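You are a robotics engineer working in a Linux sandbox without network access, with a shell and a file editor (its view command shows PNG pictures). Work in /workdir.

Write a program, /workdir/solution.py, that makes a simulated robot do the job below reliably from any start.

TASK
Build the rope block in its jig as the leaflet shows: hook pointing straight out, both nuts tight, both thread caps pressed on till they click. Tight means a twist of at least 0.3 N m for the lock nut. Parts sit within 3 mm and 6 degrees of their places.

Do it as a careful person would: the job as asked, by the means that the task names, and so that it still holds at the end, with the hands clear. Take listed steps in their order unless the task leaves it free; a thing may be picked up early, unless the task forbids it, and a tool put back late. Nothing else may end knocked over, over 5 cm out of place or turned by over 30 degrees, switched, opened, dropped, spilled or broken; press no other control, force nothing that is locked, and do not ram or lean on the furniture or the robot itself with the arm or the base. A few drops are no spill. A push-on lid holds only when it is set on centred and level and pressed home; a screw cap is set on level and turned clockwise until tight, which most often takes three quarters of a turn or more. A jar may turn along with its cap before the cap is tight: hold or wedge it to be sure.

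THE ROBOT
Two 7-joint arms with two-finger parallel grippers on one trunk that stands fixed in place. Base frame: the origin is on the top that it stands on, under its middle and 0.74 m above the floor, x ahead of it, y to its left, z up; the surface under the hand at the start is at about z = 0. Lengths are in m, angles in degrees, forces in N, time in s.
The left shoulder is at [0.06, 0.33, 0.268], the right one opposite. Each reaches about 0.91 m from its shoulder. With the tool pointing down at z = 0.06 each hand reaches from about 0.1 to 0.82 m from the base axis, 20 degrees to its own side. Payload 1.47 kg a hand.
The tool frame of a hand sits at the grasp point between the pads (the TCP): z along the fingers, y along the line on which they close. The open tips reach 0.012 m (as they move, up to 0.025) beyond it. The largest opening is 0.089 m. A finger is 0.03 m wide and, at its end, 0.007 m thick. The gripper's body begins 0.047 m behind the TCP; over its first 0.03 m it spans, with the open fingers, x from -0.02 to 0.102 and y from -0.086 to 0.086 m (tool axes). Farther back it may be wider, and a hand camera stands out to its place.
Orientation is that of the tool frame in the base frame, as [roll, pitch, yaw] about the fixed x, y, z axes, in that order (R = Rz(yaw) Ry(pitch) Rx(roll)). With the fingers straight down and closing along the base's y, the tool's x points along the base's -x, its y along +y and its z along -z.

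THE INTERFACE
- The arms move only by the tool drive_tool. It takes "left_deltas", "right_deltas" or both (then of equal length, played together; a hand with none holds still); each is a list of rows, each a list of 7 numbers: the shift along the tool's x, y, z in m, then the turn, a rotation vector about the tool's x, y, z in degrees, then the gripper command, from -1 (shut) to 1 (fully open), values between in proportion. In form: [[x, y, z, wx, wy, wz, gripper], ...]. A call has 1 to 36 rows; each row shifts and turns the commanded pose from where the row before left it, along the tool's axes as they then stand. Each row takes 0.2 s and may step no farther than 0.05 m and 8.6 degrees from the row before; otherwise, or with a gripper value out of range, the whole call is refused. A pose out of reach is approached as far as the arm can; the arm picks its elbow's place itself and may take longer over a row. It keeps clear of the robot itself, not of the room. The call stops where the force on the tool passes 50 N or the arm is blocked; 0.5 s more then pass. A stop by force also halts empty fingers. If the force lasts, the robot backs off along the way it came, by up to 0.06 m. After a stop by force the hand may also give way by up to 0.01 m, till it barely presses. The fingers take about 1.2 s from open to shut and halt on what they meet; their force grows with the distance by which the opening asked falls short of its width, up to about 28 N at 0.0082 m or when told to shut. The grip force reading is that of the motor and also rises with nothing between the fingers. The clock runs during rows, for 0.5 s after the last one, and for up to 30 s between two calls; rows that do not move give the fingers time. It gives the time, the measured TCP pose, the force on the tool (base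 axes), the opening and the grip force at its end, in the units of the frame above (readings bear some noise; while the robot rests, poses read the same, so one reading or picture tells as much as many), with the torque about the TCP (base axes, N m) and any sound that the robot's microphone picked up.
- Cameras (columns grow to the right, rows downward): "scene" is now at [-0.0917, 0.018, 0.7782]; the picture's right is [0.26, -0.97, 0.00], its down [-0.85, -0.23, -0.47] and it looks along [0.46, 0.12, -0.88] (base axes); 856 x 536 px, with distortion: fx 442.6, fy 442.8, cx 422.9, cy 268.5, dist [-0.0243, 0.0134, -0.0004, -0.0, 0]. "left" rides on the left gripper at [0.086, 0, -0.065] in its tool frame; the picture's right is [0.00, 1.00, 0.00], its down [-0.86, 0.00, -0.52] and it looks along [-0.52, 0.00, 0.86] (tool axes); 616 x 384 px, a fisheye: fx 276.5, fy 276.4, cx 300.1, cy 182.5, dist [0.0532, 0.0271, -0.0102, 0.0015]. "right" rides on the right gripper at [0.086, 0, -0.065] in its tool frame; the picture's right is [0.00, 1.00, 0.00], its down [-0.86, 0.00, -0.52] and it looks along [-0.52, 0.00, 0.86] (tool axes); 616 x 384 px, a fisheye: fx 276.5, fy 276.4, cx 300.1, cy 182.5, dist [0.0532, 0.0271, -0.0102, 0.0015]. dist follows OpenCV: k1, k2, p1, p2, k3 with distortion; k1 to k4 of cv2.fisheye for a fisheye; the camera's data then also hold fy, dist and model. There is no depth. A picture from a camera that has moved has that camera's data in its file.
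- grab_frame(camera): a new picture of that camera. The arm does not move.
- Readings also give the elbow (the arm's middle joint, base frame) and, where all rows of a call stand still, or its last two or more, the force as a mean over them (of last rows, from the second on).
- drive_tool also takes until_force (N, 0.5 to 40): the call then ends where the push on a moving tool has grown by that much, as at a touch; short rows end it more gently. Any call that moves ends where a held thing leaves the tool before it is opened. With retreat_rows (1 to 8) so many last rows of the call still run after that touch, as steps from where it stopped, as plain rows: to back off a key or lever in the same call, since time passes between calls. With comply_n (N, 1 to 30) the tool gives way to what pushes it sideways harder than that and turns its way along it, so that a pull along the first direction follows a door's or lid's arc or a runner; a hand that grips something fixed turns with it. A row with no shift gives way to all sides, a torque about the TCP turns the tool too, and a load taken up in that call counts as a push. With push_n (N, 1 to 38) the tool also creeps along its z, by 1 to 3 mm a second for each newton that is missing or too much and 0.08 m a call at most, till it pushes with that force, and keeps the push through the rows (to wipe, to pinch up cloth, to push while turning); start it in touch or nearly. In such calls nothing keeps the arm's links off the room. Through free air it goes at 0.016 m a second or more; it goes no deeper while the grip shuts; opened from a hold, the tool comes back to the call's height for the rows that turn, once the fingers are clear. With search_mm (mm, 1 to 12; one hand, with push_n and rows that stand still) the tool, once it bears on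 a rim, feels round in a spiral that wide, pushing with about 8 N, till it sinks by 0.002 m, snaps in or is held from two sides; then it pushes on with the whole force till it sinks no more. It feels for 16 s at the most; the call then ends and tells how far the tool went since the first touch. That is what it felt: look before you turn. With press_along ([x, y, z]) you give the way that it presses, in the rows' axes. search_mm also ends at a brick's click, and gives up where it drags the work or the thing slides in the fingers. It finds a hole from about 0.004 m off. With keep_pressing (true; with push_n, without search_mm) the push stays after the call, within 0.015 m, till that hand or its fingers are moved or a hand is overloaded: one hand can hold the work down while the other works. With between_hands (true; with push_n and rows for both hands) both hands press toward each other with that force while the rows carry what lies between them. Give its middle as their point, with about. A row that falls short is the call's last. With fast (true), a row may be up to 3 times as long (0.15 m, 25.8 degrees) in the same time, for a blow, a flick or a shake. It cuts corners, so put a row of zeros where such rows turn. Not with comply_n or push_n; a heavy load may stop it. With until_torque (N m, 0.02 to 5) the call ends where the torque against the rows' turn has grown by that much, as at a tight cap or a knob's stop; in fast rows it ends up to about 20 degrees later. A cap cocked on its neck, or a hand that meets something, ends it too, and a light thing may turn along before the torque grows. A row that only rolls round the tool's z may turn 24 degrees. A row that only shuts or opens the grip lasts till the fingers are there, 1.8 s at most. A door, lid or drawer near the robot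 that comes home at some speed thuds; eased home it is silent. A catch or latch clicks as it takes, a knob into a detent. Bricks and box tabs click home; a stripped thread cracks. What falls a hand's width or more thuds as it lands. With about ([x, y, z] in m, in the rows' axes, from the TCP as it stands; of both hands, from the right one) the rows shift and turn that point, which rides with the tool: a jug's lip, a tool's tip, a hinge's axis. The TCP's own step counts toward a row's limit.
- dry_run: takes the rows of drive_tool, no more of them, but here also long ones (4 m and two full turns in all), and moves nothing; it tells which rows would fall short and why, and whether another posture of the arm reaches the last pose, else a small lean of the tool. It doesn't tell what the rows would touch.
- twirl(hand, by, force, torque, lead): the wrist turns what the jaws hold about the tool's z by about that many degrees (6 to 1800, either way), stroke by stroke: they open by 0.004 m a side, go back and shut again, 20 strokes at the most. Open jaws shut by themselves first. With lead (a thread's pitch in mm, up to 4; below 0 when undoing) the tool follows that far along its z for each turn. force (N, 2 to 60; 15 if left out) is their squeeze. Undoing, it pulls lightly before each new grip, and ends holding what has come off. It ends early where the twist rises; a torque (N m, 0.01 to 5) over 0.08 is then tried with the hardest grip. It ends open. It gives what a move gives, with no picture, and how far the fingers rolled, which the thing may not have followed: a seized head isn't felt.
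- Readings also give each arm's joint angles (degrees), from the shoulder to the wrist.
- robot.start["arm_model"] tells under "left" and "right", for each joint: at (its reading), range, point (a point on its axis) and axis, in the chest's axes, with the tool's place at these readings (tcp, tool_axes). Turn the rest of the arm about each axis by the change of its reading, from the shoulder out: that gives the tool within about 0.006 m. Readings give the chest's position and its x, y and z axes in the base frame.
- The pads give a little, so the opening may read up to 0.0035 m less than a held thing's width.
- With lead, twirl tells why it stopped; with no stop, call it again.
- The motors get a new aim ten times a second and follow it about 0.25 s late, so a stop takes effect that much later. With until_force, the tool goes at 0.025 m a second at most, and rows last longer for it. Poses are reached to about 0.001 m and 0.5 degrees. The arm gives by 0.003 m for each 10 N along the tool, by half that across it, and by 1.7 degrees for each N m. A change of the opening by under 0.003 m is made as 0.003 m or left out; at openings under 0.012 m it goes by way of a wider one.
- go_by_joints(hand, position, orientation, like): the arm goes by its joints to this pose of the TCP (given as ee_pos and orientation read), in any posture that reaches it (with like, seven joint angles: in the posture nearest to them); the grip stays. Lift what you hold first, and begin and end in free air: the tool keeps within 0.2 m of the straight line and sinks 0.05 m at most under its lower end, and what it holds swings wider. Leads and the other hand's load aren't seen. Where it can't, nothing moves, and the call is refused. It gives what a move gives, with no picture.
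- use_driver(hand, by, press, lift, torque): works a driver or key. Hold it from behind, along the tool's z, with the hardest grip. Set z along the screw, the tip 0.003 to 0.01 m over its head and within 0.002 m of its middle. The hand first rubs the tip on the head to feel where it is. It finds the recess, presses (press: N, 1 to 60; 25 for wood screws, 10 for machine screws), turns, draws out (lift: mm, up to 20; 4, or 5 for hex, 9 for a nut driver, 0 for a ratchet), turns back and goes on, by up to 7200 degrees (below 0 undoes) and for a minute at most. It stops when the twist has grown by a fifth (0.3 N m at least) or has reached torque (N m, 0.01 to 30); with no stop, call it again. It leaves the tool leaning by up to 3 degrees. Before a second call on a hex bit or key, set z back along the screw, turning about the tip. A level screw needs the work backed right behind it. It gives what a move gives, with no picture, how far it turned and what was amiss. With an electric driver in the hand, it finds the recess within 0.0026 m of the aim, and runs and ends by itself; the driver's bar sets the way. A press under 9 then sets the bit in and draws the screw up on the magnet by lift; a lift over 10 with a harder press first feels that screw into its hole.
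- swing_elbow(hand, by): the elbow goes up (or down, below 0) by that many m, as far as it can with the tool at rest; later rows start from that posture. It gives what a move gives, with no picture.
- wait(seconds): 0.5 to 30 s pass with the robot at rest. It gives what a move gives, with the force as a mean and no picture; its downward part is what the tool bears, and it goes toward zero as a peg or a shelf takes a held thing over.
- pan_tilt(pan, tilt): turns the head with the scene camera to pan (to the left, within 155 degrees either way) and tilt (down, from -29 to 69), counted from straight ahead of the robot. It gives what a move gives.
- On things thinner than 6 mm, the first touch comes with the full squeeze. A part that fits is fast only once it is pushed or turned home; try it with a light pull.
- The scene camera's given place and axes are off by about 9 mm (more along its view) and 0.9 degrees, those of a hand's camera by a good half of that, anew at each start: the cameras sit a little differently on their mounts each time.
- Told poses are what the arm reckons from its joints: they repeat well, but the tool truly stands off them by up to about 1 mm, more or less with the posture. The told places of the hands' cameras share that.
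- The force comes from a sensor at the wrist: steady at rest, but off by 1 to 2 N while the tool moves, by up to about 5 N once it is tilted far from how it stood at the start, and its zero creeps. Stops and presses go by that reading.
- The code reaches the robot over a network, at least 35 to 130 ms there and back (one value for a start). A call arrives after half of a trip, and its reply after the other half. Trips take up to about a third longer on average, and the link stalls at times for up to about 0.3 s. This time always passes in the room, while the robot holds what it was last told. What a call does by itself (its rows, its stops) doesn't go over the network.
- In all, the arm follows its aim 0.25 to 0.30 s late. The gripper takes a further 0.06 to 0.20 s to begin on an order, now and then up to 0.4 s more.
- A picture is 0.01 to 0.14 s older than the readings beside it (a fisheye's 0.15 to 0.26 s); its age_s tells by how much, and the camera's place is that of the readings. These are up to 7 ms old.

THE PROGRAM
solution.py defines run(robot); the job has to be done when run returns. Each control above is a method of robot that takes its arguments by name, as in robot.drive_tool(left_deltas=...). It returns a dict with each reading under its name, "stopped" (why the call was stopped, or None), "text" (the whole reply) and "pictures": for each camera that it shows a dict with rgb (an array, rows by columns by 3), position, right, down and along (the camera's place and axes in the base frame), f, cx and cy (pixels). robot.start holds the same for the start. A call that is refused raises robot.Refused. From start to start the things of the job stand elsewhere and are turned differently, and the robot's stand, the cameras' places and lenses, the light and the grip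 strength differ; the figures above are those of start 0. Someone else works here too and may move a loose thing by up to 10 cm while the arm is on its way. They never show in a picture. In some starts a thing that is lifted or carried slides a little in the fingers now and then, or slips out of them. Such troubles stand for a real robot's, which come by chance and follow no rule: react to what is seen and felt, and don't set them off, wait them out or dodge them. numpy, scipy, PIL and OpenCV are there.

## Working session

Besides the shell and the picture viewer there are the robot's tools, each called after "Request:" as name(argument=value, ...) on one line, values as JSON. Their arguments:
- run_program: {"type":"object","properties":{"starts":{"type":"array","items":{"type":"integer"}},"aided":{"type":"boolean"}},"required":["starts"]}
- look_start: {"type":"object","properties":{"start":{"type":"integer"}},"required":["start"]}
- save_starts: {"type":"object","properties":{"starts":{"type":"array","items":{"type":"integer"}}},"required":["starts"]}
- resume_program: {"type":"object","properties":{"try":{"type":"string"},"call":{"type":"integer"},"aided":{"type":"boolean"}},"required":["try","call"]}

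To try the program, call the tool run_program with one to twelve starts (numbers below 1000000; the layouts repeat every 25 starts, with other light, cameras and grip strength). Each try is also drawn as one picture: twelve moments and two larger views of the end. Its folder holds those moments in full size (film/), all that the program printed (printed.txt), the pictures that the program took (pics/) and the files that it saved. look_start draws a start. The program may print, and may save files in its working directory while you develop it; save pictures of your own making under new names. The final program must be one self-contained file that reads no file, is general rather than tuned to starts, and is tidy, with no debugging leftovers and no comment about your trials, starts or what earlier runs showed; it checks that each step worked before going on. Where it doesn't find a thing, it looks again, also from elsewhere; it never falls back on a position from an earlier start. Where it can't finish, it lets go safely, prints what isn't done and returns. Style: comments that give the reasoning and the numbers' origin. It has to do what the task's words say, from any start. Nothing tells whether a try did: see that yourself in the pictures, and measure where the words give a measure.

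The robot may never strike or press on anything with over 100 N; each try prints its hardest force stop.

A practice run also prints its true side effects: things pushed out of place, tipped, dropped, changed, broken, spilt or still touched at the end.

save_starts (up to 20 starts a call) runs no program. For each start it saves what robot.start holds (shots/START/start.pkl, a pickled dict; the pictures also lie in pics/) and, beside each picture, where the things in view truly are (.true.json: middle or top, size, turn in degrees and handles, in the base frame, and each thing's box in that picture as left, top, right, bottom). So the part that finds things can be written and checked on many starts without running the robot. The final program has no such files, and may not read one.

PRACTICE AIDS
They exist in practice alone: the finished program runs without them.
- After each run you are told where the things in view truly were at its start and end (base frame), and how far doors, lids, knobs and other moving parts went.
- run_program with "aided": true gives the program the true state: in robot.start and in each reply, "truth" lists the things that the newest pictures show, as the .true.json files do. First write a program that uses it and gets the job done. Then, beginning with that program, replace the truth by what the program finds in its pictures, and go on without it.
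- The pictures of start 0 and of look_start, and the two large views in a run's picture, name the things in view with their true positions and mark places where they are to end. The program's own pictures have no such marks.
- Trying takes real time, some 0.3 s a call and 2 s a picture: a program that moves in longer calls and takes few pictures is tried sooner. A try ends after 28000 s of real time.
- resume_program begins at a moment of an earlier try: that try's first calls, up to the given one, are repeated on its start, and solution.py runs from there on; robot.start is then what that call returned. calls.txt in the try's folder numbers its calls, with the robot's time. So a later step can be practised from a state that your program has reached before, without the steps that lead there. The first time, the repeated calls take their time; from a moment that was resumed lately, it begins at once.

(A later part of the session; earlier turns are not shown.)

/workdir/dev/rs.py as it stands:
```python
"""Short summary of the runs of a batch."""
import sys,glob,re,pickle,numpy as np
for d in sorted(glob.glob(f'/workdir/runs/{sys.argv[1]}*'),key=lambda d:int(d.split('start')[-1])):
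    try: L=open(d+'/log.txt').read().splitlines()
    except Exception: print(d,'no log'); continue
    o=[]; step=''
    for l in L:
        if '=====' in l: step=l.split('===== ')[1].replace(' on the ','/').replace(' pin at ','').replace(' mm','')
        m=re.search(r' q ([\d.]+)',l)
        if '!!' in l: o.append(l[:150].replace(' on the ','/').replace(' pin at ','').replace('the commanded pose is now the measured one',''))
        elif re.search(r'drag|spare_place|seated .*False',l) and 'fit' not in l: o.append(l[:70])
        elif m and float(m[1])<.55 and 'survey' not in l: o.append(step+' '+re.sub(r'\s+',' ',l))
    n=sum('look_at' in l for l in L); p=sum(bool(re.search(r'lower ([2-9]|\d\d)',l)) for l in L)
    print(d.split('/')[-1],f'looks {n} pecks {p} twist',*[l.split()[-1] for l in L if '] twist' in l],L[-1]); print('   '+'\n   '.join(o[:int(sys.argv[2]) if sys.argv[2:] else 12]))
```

View /workdir/runs/030_start416/film.png

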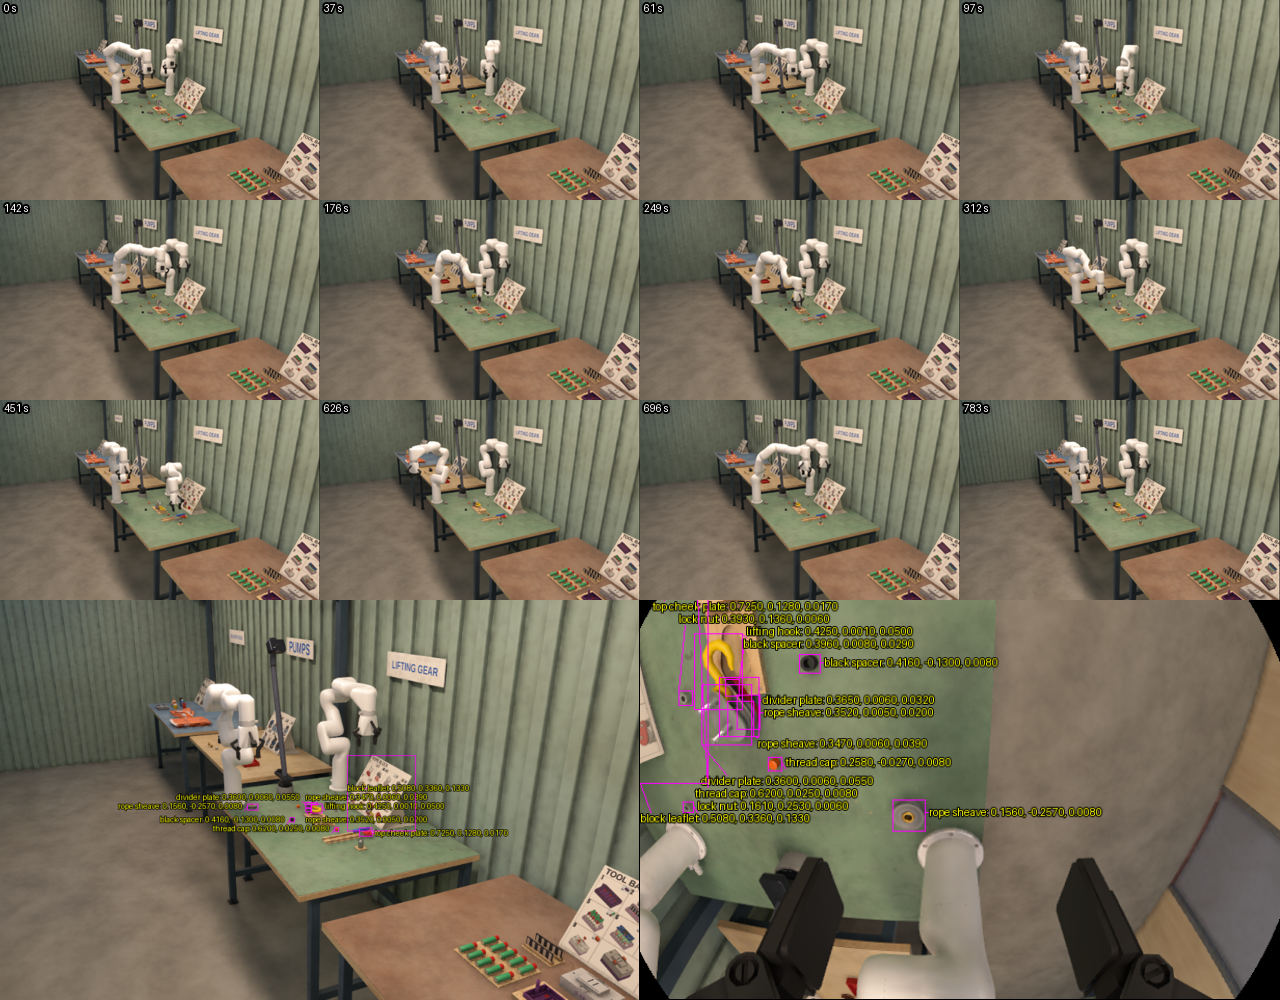

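```bash
cd /workdir && ls src dev && wc -l src/*.py && python3 dev/rs.py 030 2>&1 | head -120
```

```text
dev:
__pycache__
cal0.py
cam0.py
data.py
devsol.py
e1.py
e2.py
e3.py
e30.py
e31.py
e32.py
ed.py
lay.py
lib0.py
lib1.py
mk.py
mont.py
prog.py
rec.py
res.py
rs.py
rv.py
stack1.py
t1.py
t10.py
t11.py
t12.py
t13.py
t14.py
t15.py
t16.py
t17.py
t18.py
t19.py
t2.py
t20.py
t21.py
t22.py
t23.py
t24.py
t25.py
t26.py
t27.py
t28.py
t29.py
t3.py
t30.py
t31.py
t32.py
t33.py
t34.py
t35.py
t36.py
t37.py
t38.py
t39.py
t4.py
t5.py
t6.py
t7.py
t8.py
t9.py
view.py
wrap.py

src:
a_head.py
b_view.py
c_hand.py
d_parts.py
e_find.py
f_bench.py
g_move.py
h_job.py
   76 src/a_head.py
  157 src/b_view.py
  212 src/c_hand.py
  171 src/d_parts.py
  200 src/e_find.py
  200 src/f_bench.py
  162 src/g_move.py
  634 src/h_job.py
 1812 total
030_start403 looks 1 pecks 8 twist 0.42 0.36 cpu 41
   [205 306s] spare_place [0.44 0.45 0.  ]
   [251 383s] !! sheave/main32 mm: the left arm did not arrive: stopped in row 3 (left hand): the held thing left the tool; the commanded 
   [358 543s] !! spacer/hook52 mm: the left arm cannot reach down there
   [365 563s] !! spacer/hook52 mm: the left arm cannot get there
   [377 582s] spare_place [0.47 0.24 0.  ]
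   [644 1235s] !! The rope block is built.
030_start405 looks 1 pecks 10 twist 0.39 0.36 cpu 69
   sheave/main32 [228 362s] fit measure [-5.87 6.57] -0.0 q 0.31
   [293 469s] drag divider plate [ 0.07 -0.    0.  ] True
   [304 487s] !! divider plate/main48 mm: the fingers closed to 0 mm/divider plate
   [366 577s] !! sheave/main52 mm: the left arm cannot get there
   [370 589s] !! sheave/main52 mm: the right arm cannot get there
   [374 600s] !! sheave/main52 mm: the left arm cannot get there
   sheave/main52 [381 619s] fit measure [-9. 0.] 0.0 q 0.0
   sheave/main52 [381 619s] fit measure [-9. 0.] 0.0 q 0.0
   [392 648s] !! sheave/main52 mm: the left arm cannot get there
   [396 662s] !! sheave/main52 mm: the left arm cannot get there
   [400 673s] !! sheave/main52 mm: the right arm cannot get there
   [404 687s] !! sheave/main52 mm: the left arm cannot get there
030_start409 looks 0 pecks 17 twist 0.41 0.38 cpu 45
   [144 209s] !! sheave/main12 mm: the fingers closed to 0 mm/sheave
   [313 475s] spare_place [ 0.41 -0.12  0.  ]
   [666 1259s] !! The rope block is built.
030_start414 looks 1 pecks 6 twist 0.34 0.34 cpu 38
   [289 456s] drag divider plate [0.07 0.   0.  ] True
   [333 524s] !! spacer/hook52 mm: the left arm did not arrive: stopped in row 9 (left hand): the held thing left the tool; the commanded 
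   [591 1174s] !! The rope block is built.
030_start416 looks 41 pecks 5 twist cpu 37
   [115 157s] !! spacer/hook12 mm: the fingers closed to 0 mm/spacer
   divider plate/main48 [300 452s] fit measure [-0.01 -2.2 ] -6.3 q 0.28
   divider plate/main48 [304 455s] fit measure [ 0.11 -2.99] -4.9 q 0.25
   [333 496s] !! divider plate/main48 mm: the divider plate slipped out of the fingers
   divider plate/main48 [339 501s] fit measure_pins [0.5 3.04] 4.2 q 0.44
   divider plate/main48 [342 503s] fit measure_pins [-0.17 -3.14] -2.1 q 0.43
   [342 503s] seated divider plate on the main pin at 48 mm False
   [539 778s] !! Stopped: no divider plate is to be seen. Not done: divider plate/main48 mm and the 7 steps after it.
030_start417 looks 17 pecks 5 twist cpu 228
   [116 164s] !! spacer/hook12 mm: the fingers closed to 0 mm/spacer
   [309 481s] drag divider plate [ 0.07 -0.    0.  ] True
   [342 534s] !! spacer/hook52 mm: the left arm cannot get there
   [347 548s] !! spacer/hook52 mm: the left arm cannot get there
   [355 560s] !! spacer/hook52 mm: the left arm cannot reach down there
   [364 575s] !! spacer/hook52 mm: the left arm cannot reach down there
   [370 591s] !! spacer/hook52 mm: the left arm cannot get there
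   [374 603s] !! spacer/hook52 mm: the left arm cannot get there
   [382 615s] !! spacer/hook52 mm: the left arm cannot reach down there
   [383 615s] !! spacer/hook52 mm: the left arm cannot get there
   [393 633s] !! spacer/hook52 mm: the left arm cannot reach down there
   [403 650s] !! spacer/hook52 mm: the left arm cannot reach down there
030_start418 looks 31 pecks 7 twist 0.39 0.40 cpu 63
   [191 288s] !! brass bush/hook32 mm: the right arm cannot get there
   [203 311s] spare_place [0.38 0.06 0.  ]
   [281 443s] spare_place [0.47 0.33 0.  ]
   divider plate/main48 [326 514s] fit measure [ 9.3 -2.28] -4.8 q 0.24
   [326 514s] drag divider plate [0.07 0.   0.  ] True
   divider plate/main48 [330 517s] fit measure [ 9.33 -2.18] -5.8 q 0.23
   [330 517s] drag divider plate [0.07 0.   0.  ] True
   divider plate/main48 [354 551s] fit measure [ 9.23 -2.13] -0.2 q 0.21
   [354 551s] drag divider plate [0.07 0.   0.  ] True
   divider plate/main48 [358 554s] fit measure [ 8.9 -1.81] 0.8 q 0.2
   [358 554s] drag divider plate [0.07 0.   0.  ] True
   divider plate/main48 [382 588s] fit measure [ 9.63 -1.98] -3.7 q 0.23
```

```bash
cd /workdir && cat src/a_head.py src/c_hand.py
```

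```text
import contextlib
import copy
import functools
import itertools
import math
from dataclasses import dataclass

import cv2
import numpy as np
from scipy.ndimage import map_coordinates
from scipy.optimize import least_squares
from scipy.spatial.transform import Rotation


class Trouble(Exception):
    """A step did not work out; the message says what was seen or felt."""


class Stuck(Exception):
    """The job cannot be finished, and another try would not help."""


# --------------------------------------------------------------------------
# Frames. A pose is a pair (place, axes) of a 3-vector and a 3 x 3 matrix.
# --------------------------------------------------------------------------

UP = np.array([0.0, 0.0, 1.0])


def wrap(angle, period=360.0):
    return (angle + period / 2) % period - period / 2


def heading(angle):
    return np.array([math.cos(math.radians(angle)), math.sin(math.radians(angle))])


def bearing(vector):
    return math.degrees(math.atan2(vector[1], vector[0]))


def turn(axis, angle):
    return Rotation.from_euler(axis, angle, degrees=True).as_matrix()


def flat_pose(xy, z, yaw=0.0):
    return np.array([xy[0], xy[1], z], float), turn("z", yaw)


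def compose(a, b):
    return a[0] + a[1] @ b[0], a[1] @ b[1]


def invert(pose):
    return -pose[1].T @ pose[0], pose[1].T


def apply(pose, points):
    return np.asarray(points, float) @ pose[1].T + pose[0]


def raised(pose, height):
    return pose[0] + height * UP, pose[1]


def tool_axes(yaw, lean=0.0):
    """Fingers down, the hand camera looking toward `yaw`.

    A positive lean swings the fingers that way too, which lowers the camera's side.
    """
    return turn("z", yaw) @ turn("y", -lean) @ np.diag([-1.0, 1.0, -1.0])


def yaw_and_lean(axes):
    yaw = bearing(axes[:, 1]) - 90.0
    return yaw, math.degrees(math.atan2(axes[:2, 2] @ heading(yaw), -axes[2, 2]))


# --------------------------------------------------------------------------
# One arm
# --------------------------------------------------------------------------

FULL_OPENING = 0.089
HIGH = 0.35          # clears the leaflet (0.265) even if a move by the joints sinks by 0.05


def tip_reach(opening):
    """How far the fingertips stand beyond the TCP; they swing on an arc (felt on the table)."""
    return float(np.interp(opening, [0.0, 0.022, 0.033, 0.045, 0.056, 0.067, 0.089],
                           [0.0252, 0.0254, 0.025, 0.024, 0.022, 0.0198, 0.0124]))


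class Hand:
    """Moves one arm, keeps track of its commanded pose and takes its pictures."""

    flip = 0        # see FlippedHand

    def __init__(self, robot, name):
        self.robot, self.name, self.plain = robot, name, self
        self.side = 1 if name == "left" else -1
        self.reply = robot.start
        self.shoulder = (np.array(robot.start["chest position"])
                         + np.array(robot.start["arm_model"][name]["point"][0]))
        self.aim = self.pose()
        self.opening = self.reading("grip_width")
        picture = robot.start["pictures"][name]
        axes = np.column_stack([picture[key] for key in ("right", "down", "along")])
        told = np.array(picture["position"], float), Rotation.from_matrix(axes).as_matrix()
        self.mount = compose(invert(self.aim), told)      # the camera in the tool's frame
        self.table_hue = (-0.15, -0.22)                   # log of red and of blue over green

    def reading(self, key):
        return self.reply[f"{self.name}_{key}"]

    def pose(self):
        return (np.array(self.reading("ee_pos"), float),
                Rotation.from_euler("xyz", self.reading("orientation"), degrees=True).as_matrix())

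    def rows(self, poses):
        grip = float(np.clip(2 * self.opening / FULL_OPENING - 1, -1, 1))
        rows, before = [], self.aim
        for pose in poses:
            shift, axes = compose(invert(before), pose)
            rows.append([*map(float, shift),
                         *map(float, Rotation.from_matrix(axes).as_rotvec(degrees=True)), grip])
            before = pose
        return rows

    def line(self, goal, start=None, step=0.03):
        """Poses along a straight way, none farther apart than one row may go."""
        place, axes = start or self.aim
        twist = Rotation.from_matrix(axes.T @ goal[1]).as_rotvec(degrees=True)
        count = max(1, math.ceil(np.linalg.norm(goal[0] - place) / step),
                    math.ceil(np.linalg.norm(twist) / 8))
        return [(place + (goal[0] - place) * u,
                 axes @ Rotation.from_rotvec(twist * u, degrees=True).as_matrix())
                for u in np.arange(1, count + 1) / count]

    def polar(self, pose):
        """Radius and azimuth about the shoulder, height, wrist roll and lean of a tool pose.

        The roll is 0 with the camera looking back at the shoulder; joint 7 follows it.
        """
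        offset = pose[0][:2] - self.shoulder[:2]
        yaw, lean = yaw_and_lean(pose[1])
        return np.array([np.linalg.norm(offset), bearing(offset), pose[0][2],
                         wrap(yaw - bearing(offset) - 180), lean])

    def from_polar(self, radius, azimuth, z, roll, lean):
        xy = self.shoulder[:2] + radius * heading(azimuth)
        return np.array([*xy, z]), tool_axes(roll + azimuth + 180, lean)

    def arc(self, goal, start=None):
        """Poses along an arc round the shoulder, which never winds joint 7 past its ends."""
        a, b = self.polar(start or self.aim), self.polar(goal)
        d = b - a
        length = math.hypot(d[0], max(a[0], b[0]) * math.radians(d[1]), d[2])
        count = max(1, math.ceil(length / 0.035), math.ceil(math.hypot(d[1] + d[3], d[4]) / 8))
        return [self.from_polar(*(a + d * u)) for u in np.arange(1, count) / count] + [goal]

    def arm(self, pose, swing=0.0):
        """Wrist and elbow for a tool pose, the elbow `swing` degrees aside; None if out of reach.

        The lengths are those of robot.start["arm_model"].
        """
        upper, fore, along = 0.2977, 0.3512, pose[1][:, 2]
        flange = pose[0] - 0.247 * along
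        inward = np.cross(along, np.cross(self.shoulder - flange, along))
        wrist = flange + (-0.076 if self.flip else 0.076) * inward / np.linalg.norm(inward)
        length = np.linalg.norm(wrist - self.shoulder)
        if not 0.136 < length < 0.637:            # the folded and the stretched elbow
            return None
        line = (wrist - self.shoulder) / length
        aside = np.cross(UP, line) / np.linalg.norm(line[:2])
        out = (upper ** 2 + length ** 2 - fore ** 2) / (2 * length)
        radius = math.sqrt(upper ** 2 - out ** 2)
        cos, sin = heading(swing + 22 * self.flip * self.side)      # a flipped arm's elbow stands aside
        return wrist, self.shoulder + out * line + radius * (cos * np.cross(line, aside) + sin * aside)

    def reaches(self, pose):
        """Whether the pose is in reach with joint 7 (175 degrees either way) well within its range."""
        return abs(self.polar(pose)[3]) <= 158 and self.arm(pose) is not None

    def posture(self, azimuth, roll):
        """Joint angles with the elbow straight above the arm; the right arm's mirror the left's."""
        return -self.side * azimuth, -25, 0, 135, 0, 70, self.side * roll

    def can_follow(self, poses):
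        """Asks the robot, which also knows its joints' ranges and its own body."""
        some = [poses[i] for i in np.unique(np.linspace(0, len(poses) - 1, 36).round().astype(int))]
        try:
            reply = self.robot.dry_run(**{f"{self.name}_deltas": self.rows(some)})
        except self.robot.Refused:
            return False
        return f"{self.name} hand would fall short" not in reply

    def follow(self, poses, rest=0, **options):
        """Drives through the poses. Returns why the robot stopped early, or None."""
        poses = list(poses) + [poses[-1]] * rest
        for first in range(0, len(poses), 36):
            part = poses[first:first + 36]
            self.reply = self.robot.drive_tool(**{f"{self.name}_deltas": self.rows(part)}, **options)
            before, self.aim = self.aim, part[-1]
            stopped = self.reply["stopped"]
            if stopped and "row's line" in stopped:       # a touch: the aim stays on the straight way
                way = self.aim[0] - before[0]
                share = (self.pose()[0] - before[0]) @ way / max(way @ way, 1e-12)
                self.aim = before[0] + share * way, self.aim[1]
            elif stopped or f"{self.name} hand out of reach" in self.reply["text"]:
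                self.aim = self.pose()
            if stopped:
                return stopped
        return None

    def move(self, poses, rest=0):
        """A move through free air, which has to arrive."""
        stopped = self.follow(poses, rest)
        if not stopped and 0.002 < math.dist(self.pose()[0], poses[-1][0]) < 0.01:
            self.aim = self.pose()          # pushing has shifted the robot's aim from the one kept here
            stopped = self.follow(self.line(poses[-1]), rest)
        if stopped or math.dist(self.pose()[0], poses[-1][0]) > 0.004:
            self.aim = self.pose()
            raise Trouble(f"the {self.name} arm did not arrive: {stopped or 'it fell short'}")

    def lift(self, z):
        if z > self.aim[0][2]:
            self.move(self.line(raised(self.aim, z - self.aim[0][2]), step=0.02))

    def lower(self, goal, force, step=0.004):
        """Goes down gently until the goal or a touch; returns the height still missing."""
        self.follow(self.line(goal, step=step), until_force=force)
        return self.pose()[0][2] - goal[0][2]

    def rub(self, poses, force):
        """Follows level poses while the robot keeps up a push downward."""
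        level = [raised(pose, self.aim[0][2] - pose[0][2]) for pose in poses]
        self.follow(level, push_n=force, press_along=[float(v) for v in -self.aim[1][2]])
        self.aim = raised(self.aim, self.pose()[0][2] - self.aim[0][2])

    def grip(self, opening):
        """Opens or shuts the fingers where they are; returns the opening that they reach."""
        self.opening = opening
        self.follow([self.aim], rest=1)
        return self.reading("grip_width")

    def unfold(self, goal):
        """Goes to a high pose by the joints, which brings the arm into its posture."""
        _, azimuth, _, roll, _ = self.polar(goal)
        try:
            self.reply = self.robot.go_by_joints(
                hand=self.name, position=[float(v) for v in goal[0]],
                orientation=[float(v) for v in Rotation.from_matrix(goal[1]).as_euler("xyz", degrees=True)],
                like=[float(v) for v in self.posture(azimuth, roll)])
        except self.robot.Refused:
            self.move(self.arc(goal))
            return
        self.aim = self.pose() if self.reply["stopped"] else goal
        if self.reply["stopped"]:
            raise Trouble(f"the {self.name} arm did not arrive: {self.reply['stopped']}")

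    def twirl(self, by, lead):
        """Turns a nut clockwise, stroke by stroke; ends with the fingers open."""
        self.reply = self.robot.twirl(hand=self.name, by=by, lead=lead, torque=0.35, force=20)
        self.aim, self.opening = self.pose(), self.reading("grip_width")

    def look(self):
        self.reply = self.robot.wait(seconds=0.5)         # a picture is up to 0.26 s old
        return View(self, self.robot.grab_frame(camera=self.name)["pictures"][self.name])


class FlippedHand(Hand):
    """The same arm with joint 5 turned over, one way or the other (`flip` is 1 or -1).

    The wrist then stands beyond the tool instead of before it. So the arm reaches parts at
    its own foot, for which the elbow could not fold far enough otherwise.
    """

    __slots__ = ("flip",)

    def __init__(self, hand, flip):
        self.__dict__, self.flip = hand.__dict__, flip        # all else is shared

    def reaches(self, pose):
        return self.flip * self.side * self.polar(pose)[3] >= -10 and super().reaches(pose)

    def posture(self, azimuth, roll):
        flip = self.flip
        return 60 * flip - self.side * azimuth, -12, -45 * flip, 104, 165 * flip, -85, self.side * roll - 160 * flip
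```

```bash
cd /workdir && cat src/h_job.py | head -330
```

```text
# --------------------------------------------------------------------------
# The job
# --------------------------------------------------------------------------

@dataclass
class Step:
    kind: Kind
    x: float            # the pin: 0 for the main pin, PIN_GAP for the hook's
    seat: float         # height of the part's underside at the end
    rest: float = None  # where it comes to rest when merely slid on, if that is higher

    def name(self):
        return f"{self.kind.name} on the {'hook' if self.x else 'main'} pin at {self.seat * 1000:.0f} mm"

    def pose(self, yaw=0.0):
        return flat_pose((self.x, 0), self.rest or self.seat, yaw)


# The leaflet's order; the heights add up from the parts' thicknesses.
STEPS = [Step(SPACER, PIN_GAP, 0.012), Step(SHEAVE, 0, 0.012), Step(DIVIDER, 0, 0.028),
         Step(BUSH, PIN_GAP, 0.032), Step(SHEAVE, 0, 0.032), Step(HOOK, PIN_GAP, 0.032),
         Step(DIVIDER, 0, 0.048), Step(SPACER, PIN_GAP, 0.052), Step(SHEAVE, 0, 0.052),
         Step(TOP_PLATE, 0, 0.068), Step(NUT, 0, 0.075, 0.084), Step(NUT, PIN_GAP, 0.075, 0.084),
         Step(CAP, 0, 0.088, 0.089), Step(CAP, PIN_GAP, 0.088, 0.089)]

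TIGHT = 0.3                                # N m, as the task asks
TABLE = (-0.06, -0.68), (0.96, 0.68)       # corners of the area that the arms can reach


class Job:
    def __init__(self, robot):
        self.robot = robot
        self.hands = [Hand(robot, name) for name in ("left", "right")]
        self.flipped = [FlippedHand(hand, flip) for hand in self.hands for flip in (1, -1)]
        self.bench = Bench(self.hands)
        self.mover = Mover(self.bench)
        self.steps = list(STEPS)        # those still to do
        self.chart = None               # the table as first seen
        self.held = None                # the part in the fingers, its pose in the tool's frame

    # ---- Looking round ----

    def get_ready(self):
        """Parks both arms straight ahead, first the one that stands farther out."""
        for hand in sorted(self.hands, key=lambda h: -h.side * h.aim[0][1]):
            radius, azimuth, _, roll, _ = hand.polar(hand.aim)
            if hand.side * azimuth < 0:         # stretching first brings the elbow in from the side
                radius = max(radius, 0.48)
            hand.move(hand.line(hand.from_polar(radius, azimuth, HIGH, roll, 0)))
            hand.unfold(hand.from_polar(0.48, 0, HIGH, roll, 0))
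            hand.unfold(hand.from_polar(0.3, 0, HIGH, 0, 0))

    def look_round(self, places):
        """Pictures from high poses, which are safe wherever the leaflet and the wall stand."""
        views = []
        for hand in self.hands:
            for radius, azimuth, roll in places:
                hand.unfold(hand.from_polar(radius, hand.side * azimuth, HIGH, hand.side * roll, 0))
                views.append(hand.look())
            hand.unfold(hand.from_polar(0.3, 0, HIGH, 0, 0))
        return views

    def find_jig(self, views):
        bench = self.bench
        found = [find for view in views for find in close_up(view, bench.screens()).find(PINNED_PLATE)]
        if not found:
            raise Trouble("the jig is not to be seen")
        bench.jig = bench.plate = max(found, key=lambda find: find[0])[1]
        chart = Map(*TABLE, 0.005, level=0.0)
        for view in views:
            chart.add(view, bench.screens())
        leaflet = chart.find_leaflet(bench.jig)
        if leaflet is None:
            raise Trouble("the leaflet is not to be seen, so no low move is safe")
        bench.set_leaflet(leaflet)
        return leaflet

    def calibrate(self, hand):
        """Pictures of the jig with the wrist turned all round, from near and far."""
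        bench, views = self.bench, []
        azimuth = bearing(bench.jig[0] - hand.shoulder)
        for roll, z, ahead, aside in ((-130, 0.19, 0, 0), (-90, 0.14, 0, 0.05), (-40, 0.14, 0.04, 0),
                                      (0, 0.14, -0.04, -0.03), (40, 0.19, 0.03, 0.05),
                                      (90, 0.14, 0, -0.05), (130, 0.14, 0.03, 0.02)):
            yaw = azimuth + 180 + roll
            xy = bench.jig[0][:2] + ahead * heading(yaw) + aside * heading(yaw + 90)
            try:
                self.mover.travel(hand, (np.array([*xy, z]), tool_axes(yaw)), FULL_OPENING)
                views.append(hand.look())
            except Trouble:
                continue
        if len(views) < 4:
            raise Trouble(f"the {hand.name} hand cannot look at the jig from enough sides")
        bench.jig, share = calibrate(views, bench.jig)
        bench.plate = bench.jig
        if share < 0.6:
            raise Trouble(f"the {hand.name} camera's pictures do not fit the pinned plate")
        return views

    def survey(self):
        bench = self.bench
        views = self.look_round(((0.3, 0, 50), (0.5, 0, -30), (0.5, 0, 125), (0.5, -28, -140),
                                 (0.5, -28, 40), (0.5, 0, 30)))
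        try:
            leaflet = self.find_jig(views)
        except Trouble:
            views += self.look_round([(0.45, -25, roll) for roll in (0, 90, 150, -70, -150)] + [(0.55, 0, -130)])
            leaflet = self.find_jig(views)
        near = [view for hand in self.hands for view in self.calibrate(hand)]
        leaflet, share = fit_level(views, [view.unhidden() for view in views], leaflet_edges, leaflet,
                                   (0.02, 3.0), (12, 6, 3, 1.5))
        if share > 0.25:
            bench.set_leaflet(leaflet)
        handle = Map(*TABLE, 0.003, level=0.093)
        for view in views:
            handle.add(view, bench.screens())
        blue = handle.points[handle.ring_share("blue", 0, 0.004) > 0.6][:, :2]
        if len(blue) > 20:
            bench.set_spanner(blue[np.linalg.norm(blue - np.median(blue, axis=0), axis=1) < 0.06])
        self.chart = Map(*TABLE, 0.00125)
        for view in views + near:
            self.chart.add(view, bench.screens())
        bench.notice(self.chart, (DIVIDER, TOP_PLATE))
        bench.set_rack()
        bench.notice(self.chart, self.kinds())
        self.search(self.kinds())

    def kinds(self):
        return list(dict.fromkeys(step.kind for step in self.steps))

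    def missing(self, kinds):
        return [kind for kind in kinds if len(self.bench.lying(kind)) < sum(step.kind is kind for step in self.steps)]

    def search(self, kinds, likely=()):
        """Looks from one place after another until as many parts are known as are needed."""
        spots = [np.array([x, y]) for x in (0.15, 0.38, 0.6, 0.8) for y in (0.0, 0.22, -0.22, 0.47, -0.47)]
        if likely:
            spots = [*likely, *sorted(spots, key=lambda spot: math.dist(spot, likely[0]))]
        for spot in spots:
            if not self.missing(kinds):
                return
            view = self.look_at(spot)
            if view:
                self.bench.notice(close_up(view, self.bench.screens()), self.kinds())

    def look_at(self, spot):
        """A picture of that place from the first pose that gives one, or None."""
        for hand in sorted(self.hands, key=lambda h: math.dist(h.shoulder[:2], spot)):
            for z, roll, back in itertools.product((0.24, HIGH), (0, 70, -70, 140, -140), (0.0, 0.12)):
                yaw = bearing(spot - hand.shoulder[:2]) + 180 + roll
                pose = np.array([*(spot - back * heading(yaw)), z]), tool_axes(yaw)
                if not self.mover.has_failed(hand, pose) and self.mover.approach(hand, pose, FULL_OPENING):
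                    try:
                        self.mover.travel(hand, pose, FULL_OPENING)
                        return hand.look()
                    except Trouble:
                        break
        return None

    # ---- Choosing a grip ----

    def seat_yaws(self, step, grasp):
        """The part's turns on its pin. The fingers have to close across the line of the pins.

        Tightening the nuts turns the pinned plate clockwise to the end of its play and leaves
        the hook behind on its rest, so the hook is laid for that.
        """
        if step.kind is HOOK:
            return [wrap(bearing(self.bench.jig[1][:, 0]) - bearing(self.bench.plate[1][:, 0])) - 3.0]
        return [0.0] if step.kind.tail else [a - yaw_and_lean(grasp[1])[0] for a in (0, 180)]

    def seat_pose(self, hand, step, grasp):
        """The tool's pose with the part on its seat, or None if this grip cannot put it there."""
        bench, solids = self.bench, self.bench.obstacles(hand, jig=False)
        poses = [compose(compose(bench.plate, step.pose(yaw)), grasp) for yaw in self.seat_yaws(step, grasp)]
        for pose in sorted(poses, key=lambda pose: abs(hand.polar(pose)[3])):
            above = raised(pose, 0.135 - step.pose()[0][2])
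            if (abs(yaw_and_lean(pose[1])[1]) < 16 and not hand.flip and not self.mover.has_failed(hand, above)
                    and self.mover.clear(hand, [raised(pose, 0.01), above], step.kind.opening(), solids)):
                return pose
        return None

    def choices(self, part, step, direct_only=False):
        """The grips on a part as (cost, hand, grasp), the best first."""
        bench, kind, found = self.bench, part.kind, []
        flipped = [hand for hand in self.flipped if math.dist(hand.shoulder[:2], part.pose[0][:2]) < 0.22]
        for hand in self.hands + ([] if direct_only or kind.foot else flipped):
            solids = bench.obstacles(hand, without=part)
            for lean, grasp in grasps(kind):
                pose = compose(part.pose, grasp)
                if (direct_only and abs(lean) > 16) or self.mover.has_failed(hand, hover(pose)):
                    continue
                gap = bench.clearance(hand, pose, kind.opening(), solids)
                if gap <= 0:
                    continue
                seat = self.seat_pose(hand, step, grasp)
                if seat is None and direct_only:
                    continue
                radius, _, _, roll, _ = hand.polar(pose)
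                # Setting the part down on the way is the last resort. Otherwise: room round the
                # fingers, an upright tool, little wrist roll (above all with the elbow folded), no
                # arm that has failed there, and a middling reach.
                cost = (60 * (seat is None) + np.interp(gap, (0, 0.004, 0.012), (90, 15, 0))
                        + 1.2 * abs(lean) + (0.06 if radius > 0.2 else 0.3) * abs(roll)
                        + 25 * self.mover.failures_near(hand, hover(pose))
                        + 100 * max(0, 0.26 - radius, radius - 0.55) + 150 * max(0, -hand.side * pose[0][1])
                        + (0 if seat is None else 0.06 * abs(hand.polar(seat)[3])))
                found.append((cost, hand, grasp))
        return sorted(found, key=lambda choice: choice[0])

    def usable(self, hand, part, grasp):
        """Whether there is a way to a grip, and straight down to it."""
        pose, opening = compose(part.pose, grasp), part.kind.opening()
        return (self.mover.clear(hand, [raised(pose, z) for z in (0.0, 0.015, 0.035, 0.055)], opening,
                                 self.bench.obstacles(hand, without=part))
                and self.mover.approach(hand, hover(pose), opening) is not None)

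    def choose(self, step):
        """The best (hand, part, grasp) for a step, or None."""
        choices = [(cost - 100 * part.score, hand, part, grasp) for part in self.bench.lying(step.kind)
                   for cost, hand, grasp in self.choices(part, step)]
        return next((choice[1:] for choice in sorted(choices, key=lambda choice: choice[0])
                     if self.usable(*choice[1:])), None)

    def better_place(self, part, step):
        """A shift over free ground that brings a part to where it can be gripped, or None."""
        bench, kind, before = self.bench, part.kind, part.pose
        solids = [solid for solid in bench.obstacles(self.hands[0], without=part) if solid not in bench.rack]
        if before[0][2] > 0:        # a plate stays on its rails
            ways = [side * bench.jig[1][:, 1] for side in (1, -1)]
        else:
            solids, ways = solids + bench.rack, [np.r_[heading(angle), 0] for angle in range(0, 360, 30)]
        points = apply(before, kind.points())
        least = min(0.006, min(solid.distance(points).min() for solid in solids)) - 0.001
        best, best_cost = None, math.inf
        for shift in (length * way for length in (0.04, 0.07) for way in ways):
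            swept = np.vstack([points + u * shift for u in (0.25, 0.5, 0.75, 1)])
            if (min(solid.distance(swept).min() for solid in solids) > least
                    and bench.ground(before[0] + 1.3 * shift) == before[0][2]):
                part.pose = before[0] + shift, before[1]
                cost = min((choice[0] for choice in self.choices(part, step)), default=math.inf)
                part.pose = before
                if cost < best_cost:
                    best, best_cost = shift, cost
        return best

    def drag(self, part, shift):
        """Slides a part that no grip can reach, such as a plate close to a shoulder, under the shut fingertips."""
        bench = self.bench
        top = apply(part.pose, (0.016 if part.kind.foot else 0, 0, part.kind.height))
        hands = sorted(self.hands, key=lambda hand: math.dist(hand.shoulder, top))
        for lean, hand, roll in itertools.product((0, 12, 24, -20), hands, (0, 30, -30, 60, -60, 90, -90)):
            axes = tool_axes(bearing(top - hand.shoulder) + 180 + roll, lean)
            pose = top - axes @ [0.015 * np.sign(lean), 0, tip_reach(0)], axes
            way = [(pose[0] + u * shift, axes) for u in (0, 0.5, 1)]
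            if (not self.mover.has_failed(hand, hover(pose))
                    and self.mover.clear(hand, way, 0.0, bench.obstacles(hand, without=part))
                    and self.mover.approach(hand, hover(pose), 0.0)):
                break
        else:
            return False
        self.mover.travel(hand, hover(pose), 0.0)
        part = self.still_there(hand, part)
        if part:
            self.mover.reach_down(hand, pose, 0.012)
            hand.lower(raised(pose, -0.004), 3)
            # Two millimetres deeper make about 6 N, and the pads grip better than the ground.
            hand.follow(hand.line((hand.aim[0] + shift - 0.002 * UP, axes), raised(hand.aim, -0.002), 0.006), rest=1)
            part.pose = part.pose[0] + shift, part.pose[1]
            hand.lift(hover(pose)[0][2])
        return True

    # ---- Fetching ----

    def measure(self, part, view):
        """Fits a loose part's edges in a close picture; returns whether they are there."""
        pose, share = locate([view], [view.unhidden(self.bench.screens())], part.kind.edges, part.pose,
                             0.009, part.kind.turns())
        if share > 0.45:
            part.pose = pose
        return share > 0.45

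    def still_there(self, hand, part):
        """Looks at a part and its neighbours from close by; returns it if it lies about where it was seen."""
        bench, view, place = self.bench, hand.look(), part.pose[0]
        bench.notice(close_up(view, bench.screens()), self.kinds())
        fitted = [other for other in bench.loose if math.dist(other.pose[0], place) < 0.09 and self.measure(other, view)]
        if part in bench.loose and part not in fitted:
            bench.loose.remove(part)
        return next((other for other in fitted if other.kind is part.kind and math.dist(other.pose[0], place) < 0.012), None)

    def find_grip(self, step):
        """Brings a hand over a part and looks at it until the grip and the picture agree."""
        bench, last_seen = self.bench, None
        for _ in range(8):
            choice = self.choose(step)
            if choice is None:
                shifts = ((part, self.better_place(part, step)) for part in bench.lying(step.kind))
                if not any(shift is not None and self.drag(part, shift) for part, shift in shifts):
                    self.look_again(step.kind, last_seen)
                continue
            hand, part, grasp = choice
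            last_seen = part.pose[0][:2]
            yaw, lean = yaw_and_lean(compose(part.pose, grasp)[1])
            self.mover.travel(hand, hover(compose(part.pose, grasp)), step.kind.opening())
            part = self.still_there(hand, part)
            if part is None:
                continue
            for _, other, grasp in self.choices(part, step):
                to_yaw, to_lean = yaw_and_lean(compose(part.pose, grasp)[1])
                if (other is hand and abs(to_lean - lean) < 1 and abs(wrap(to_yaw - yaw)) < 35
                        and self.usable(hand, part, grasp)):
                    return hand, part, grasp
        raise Trouble(f"no hand can get at a {step.kind.name}")

    def look_again(self, kind, last_seen):
        """Forgets the parts of a kind, and seeks them anew, first where they were."""
        known = self.bench.lying(kind)
        self.bench.loose = [part for part in self.bench.loose if part not in known]
        self.search([kind], [part.pose[0][:2] for part in known] + ([] if last_seen is None else [last_seen]))
        if not self.bench.lying(kind):
            raise Stuck(f"no {kind.name} is to be seen")

    def pick(self, step):
        hand, part, grasp = self.find_grip(step)
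        kind, pose = part.kind, compose(part.pose, grasp)
        self.mover.reach_down(hand, pose, 0.024)
        if hand.lower(pose, 6) > 0.003:
```

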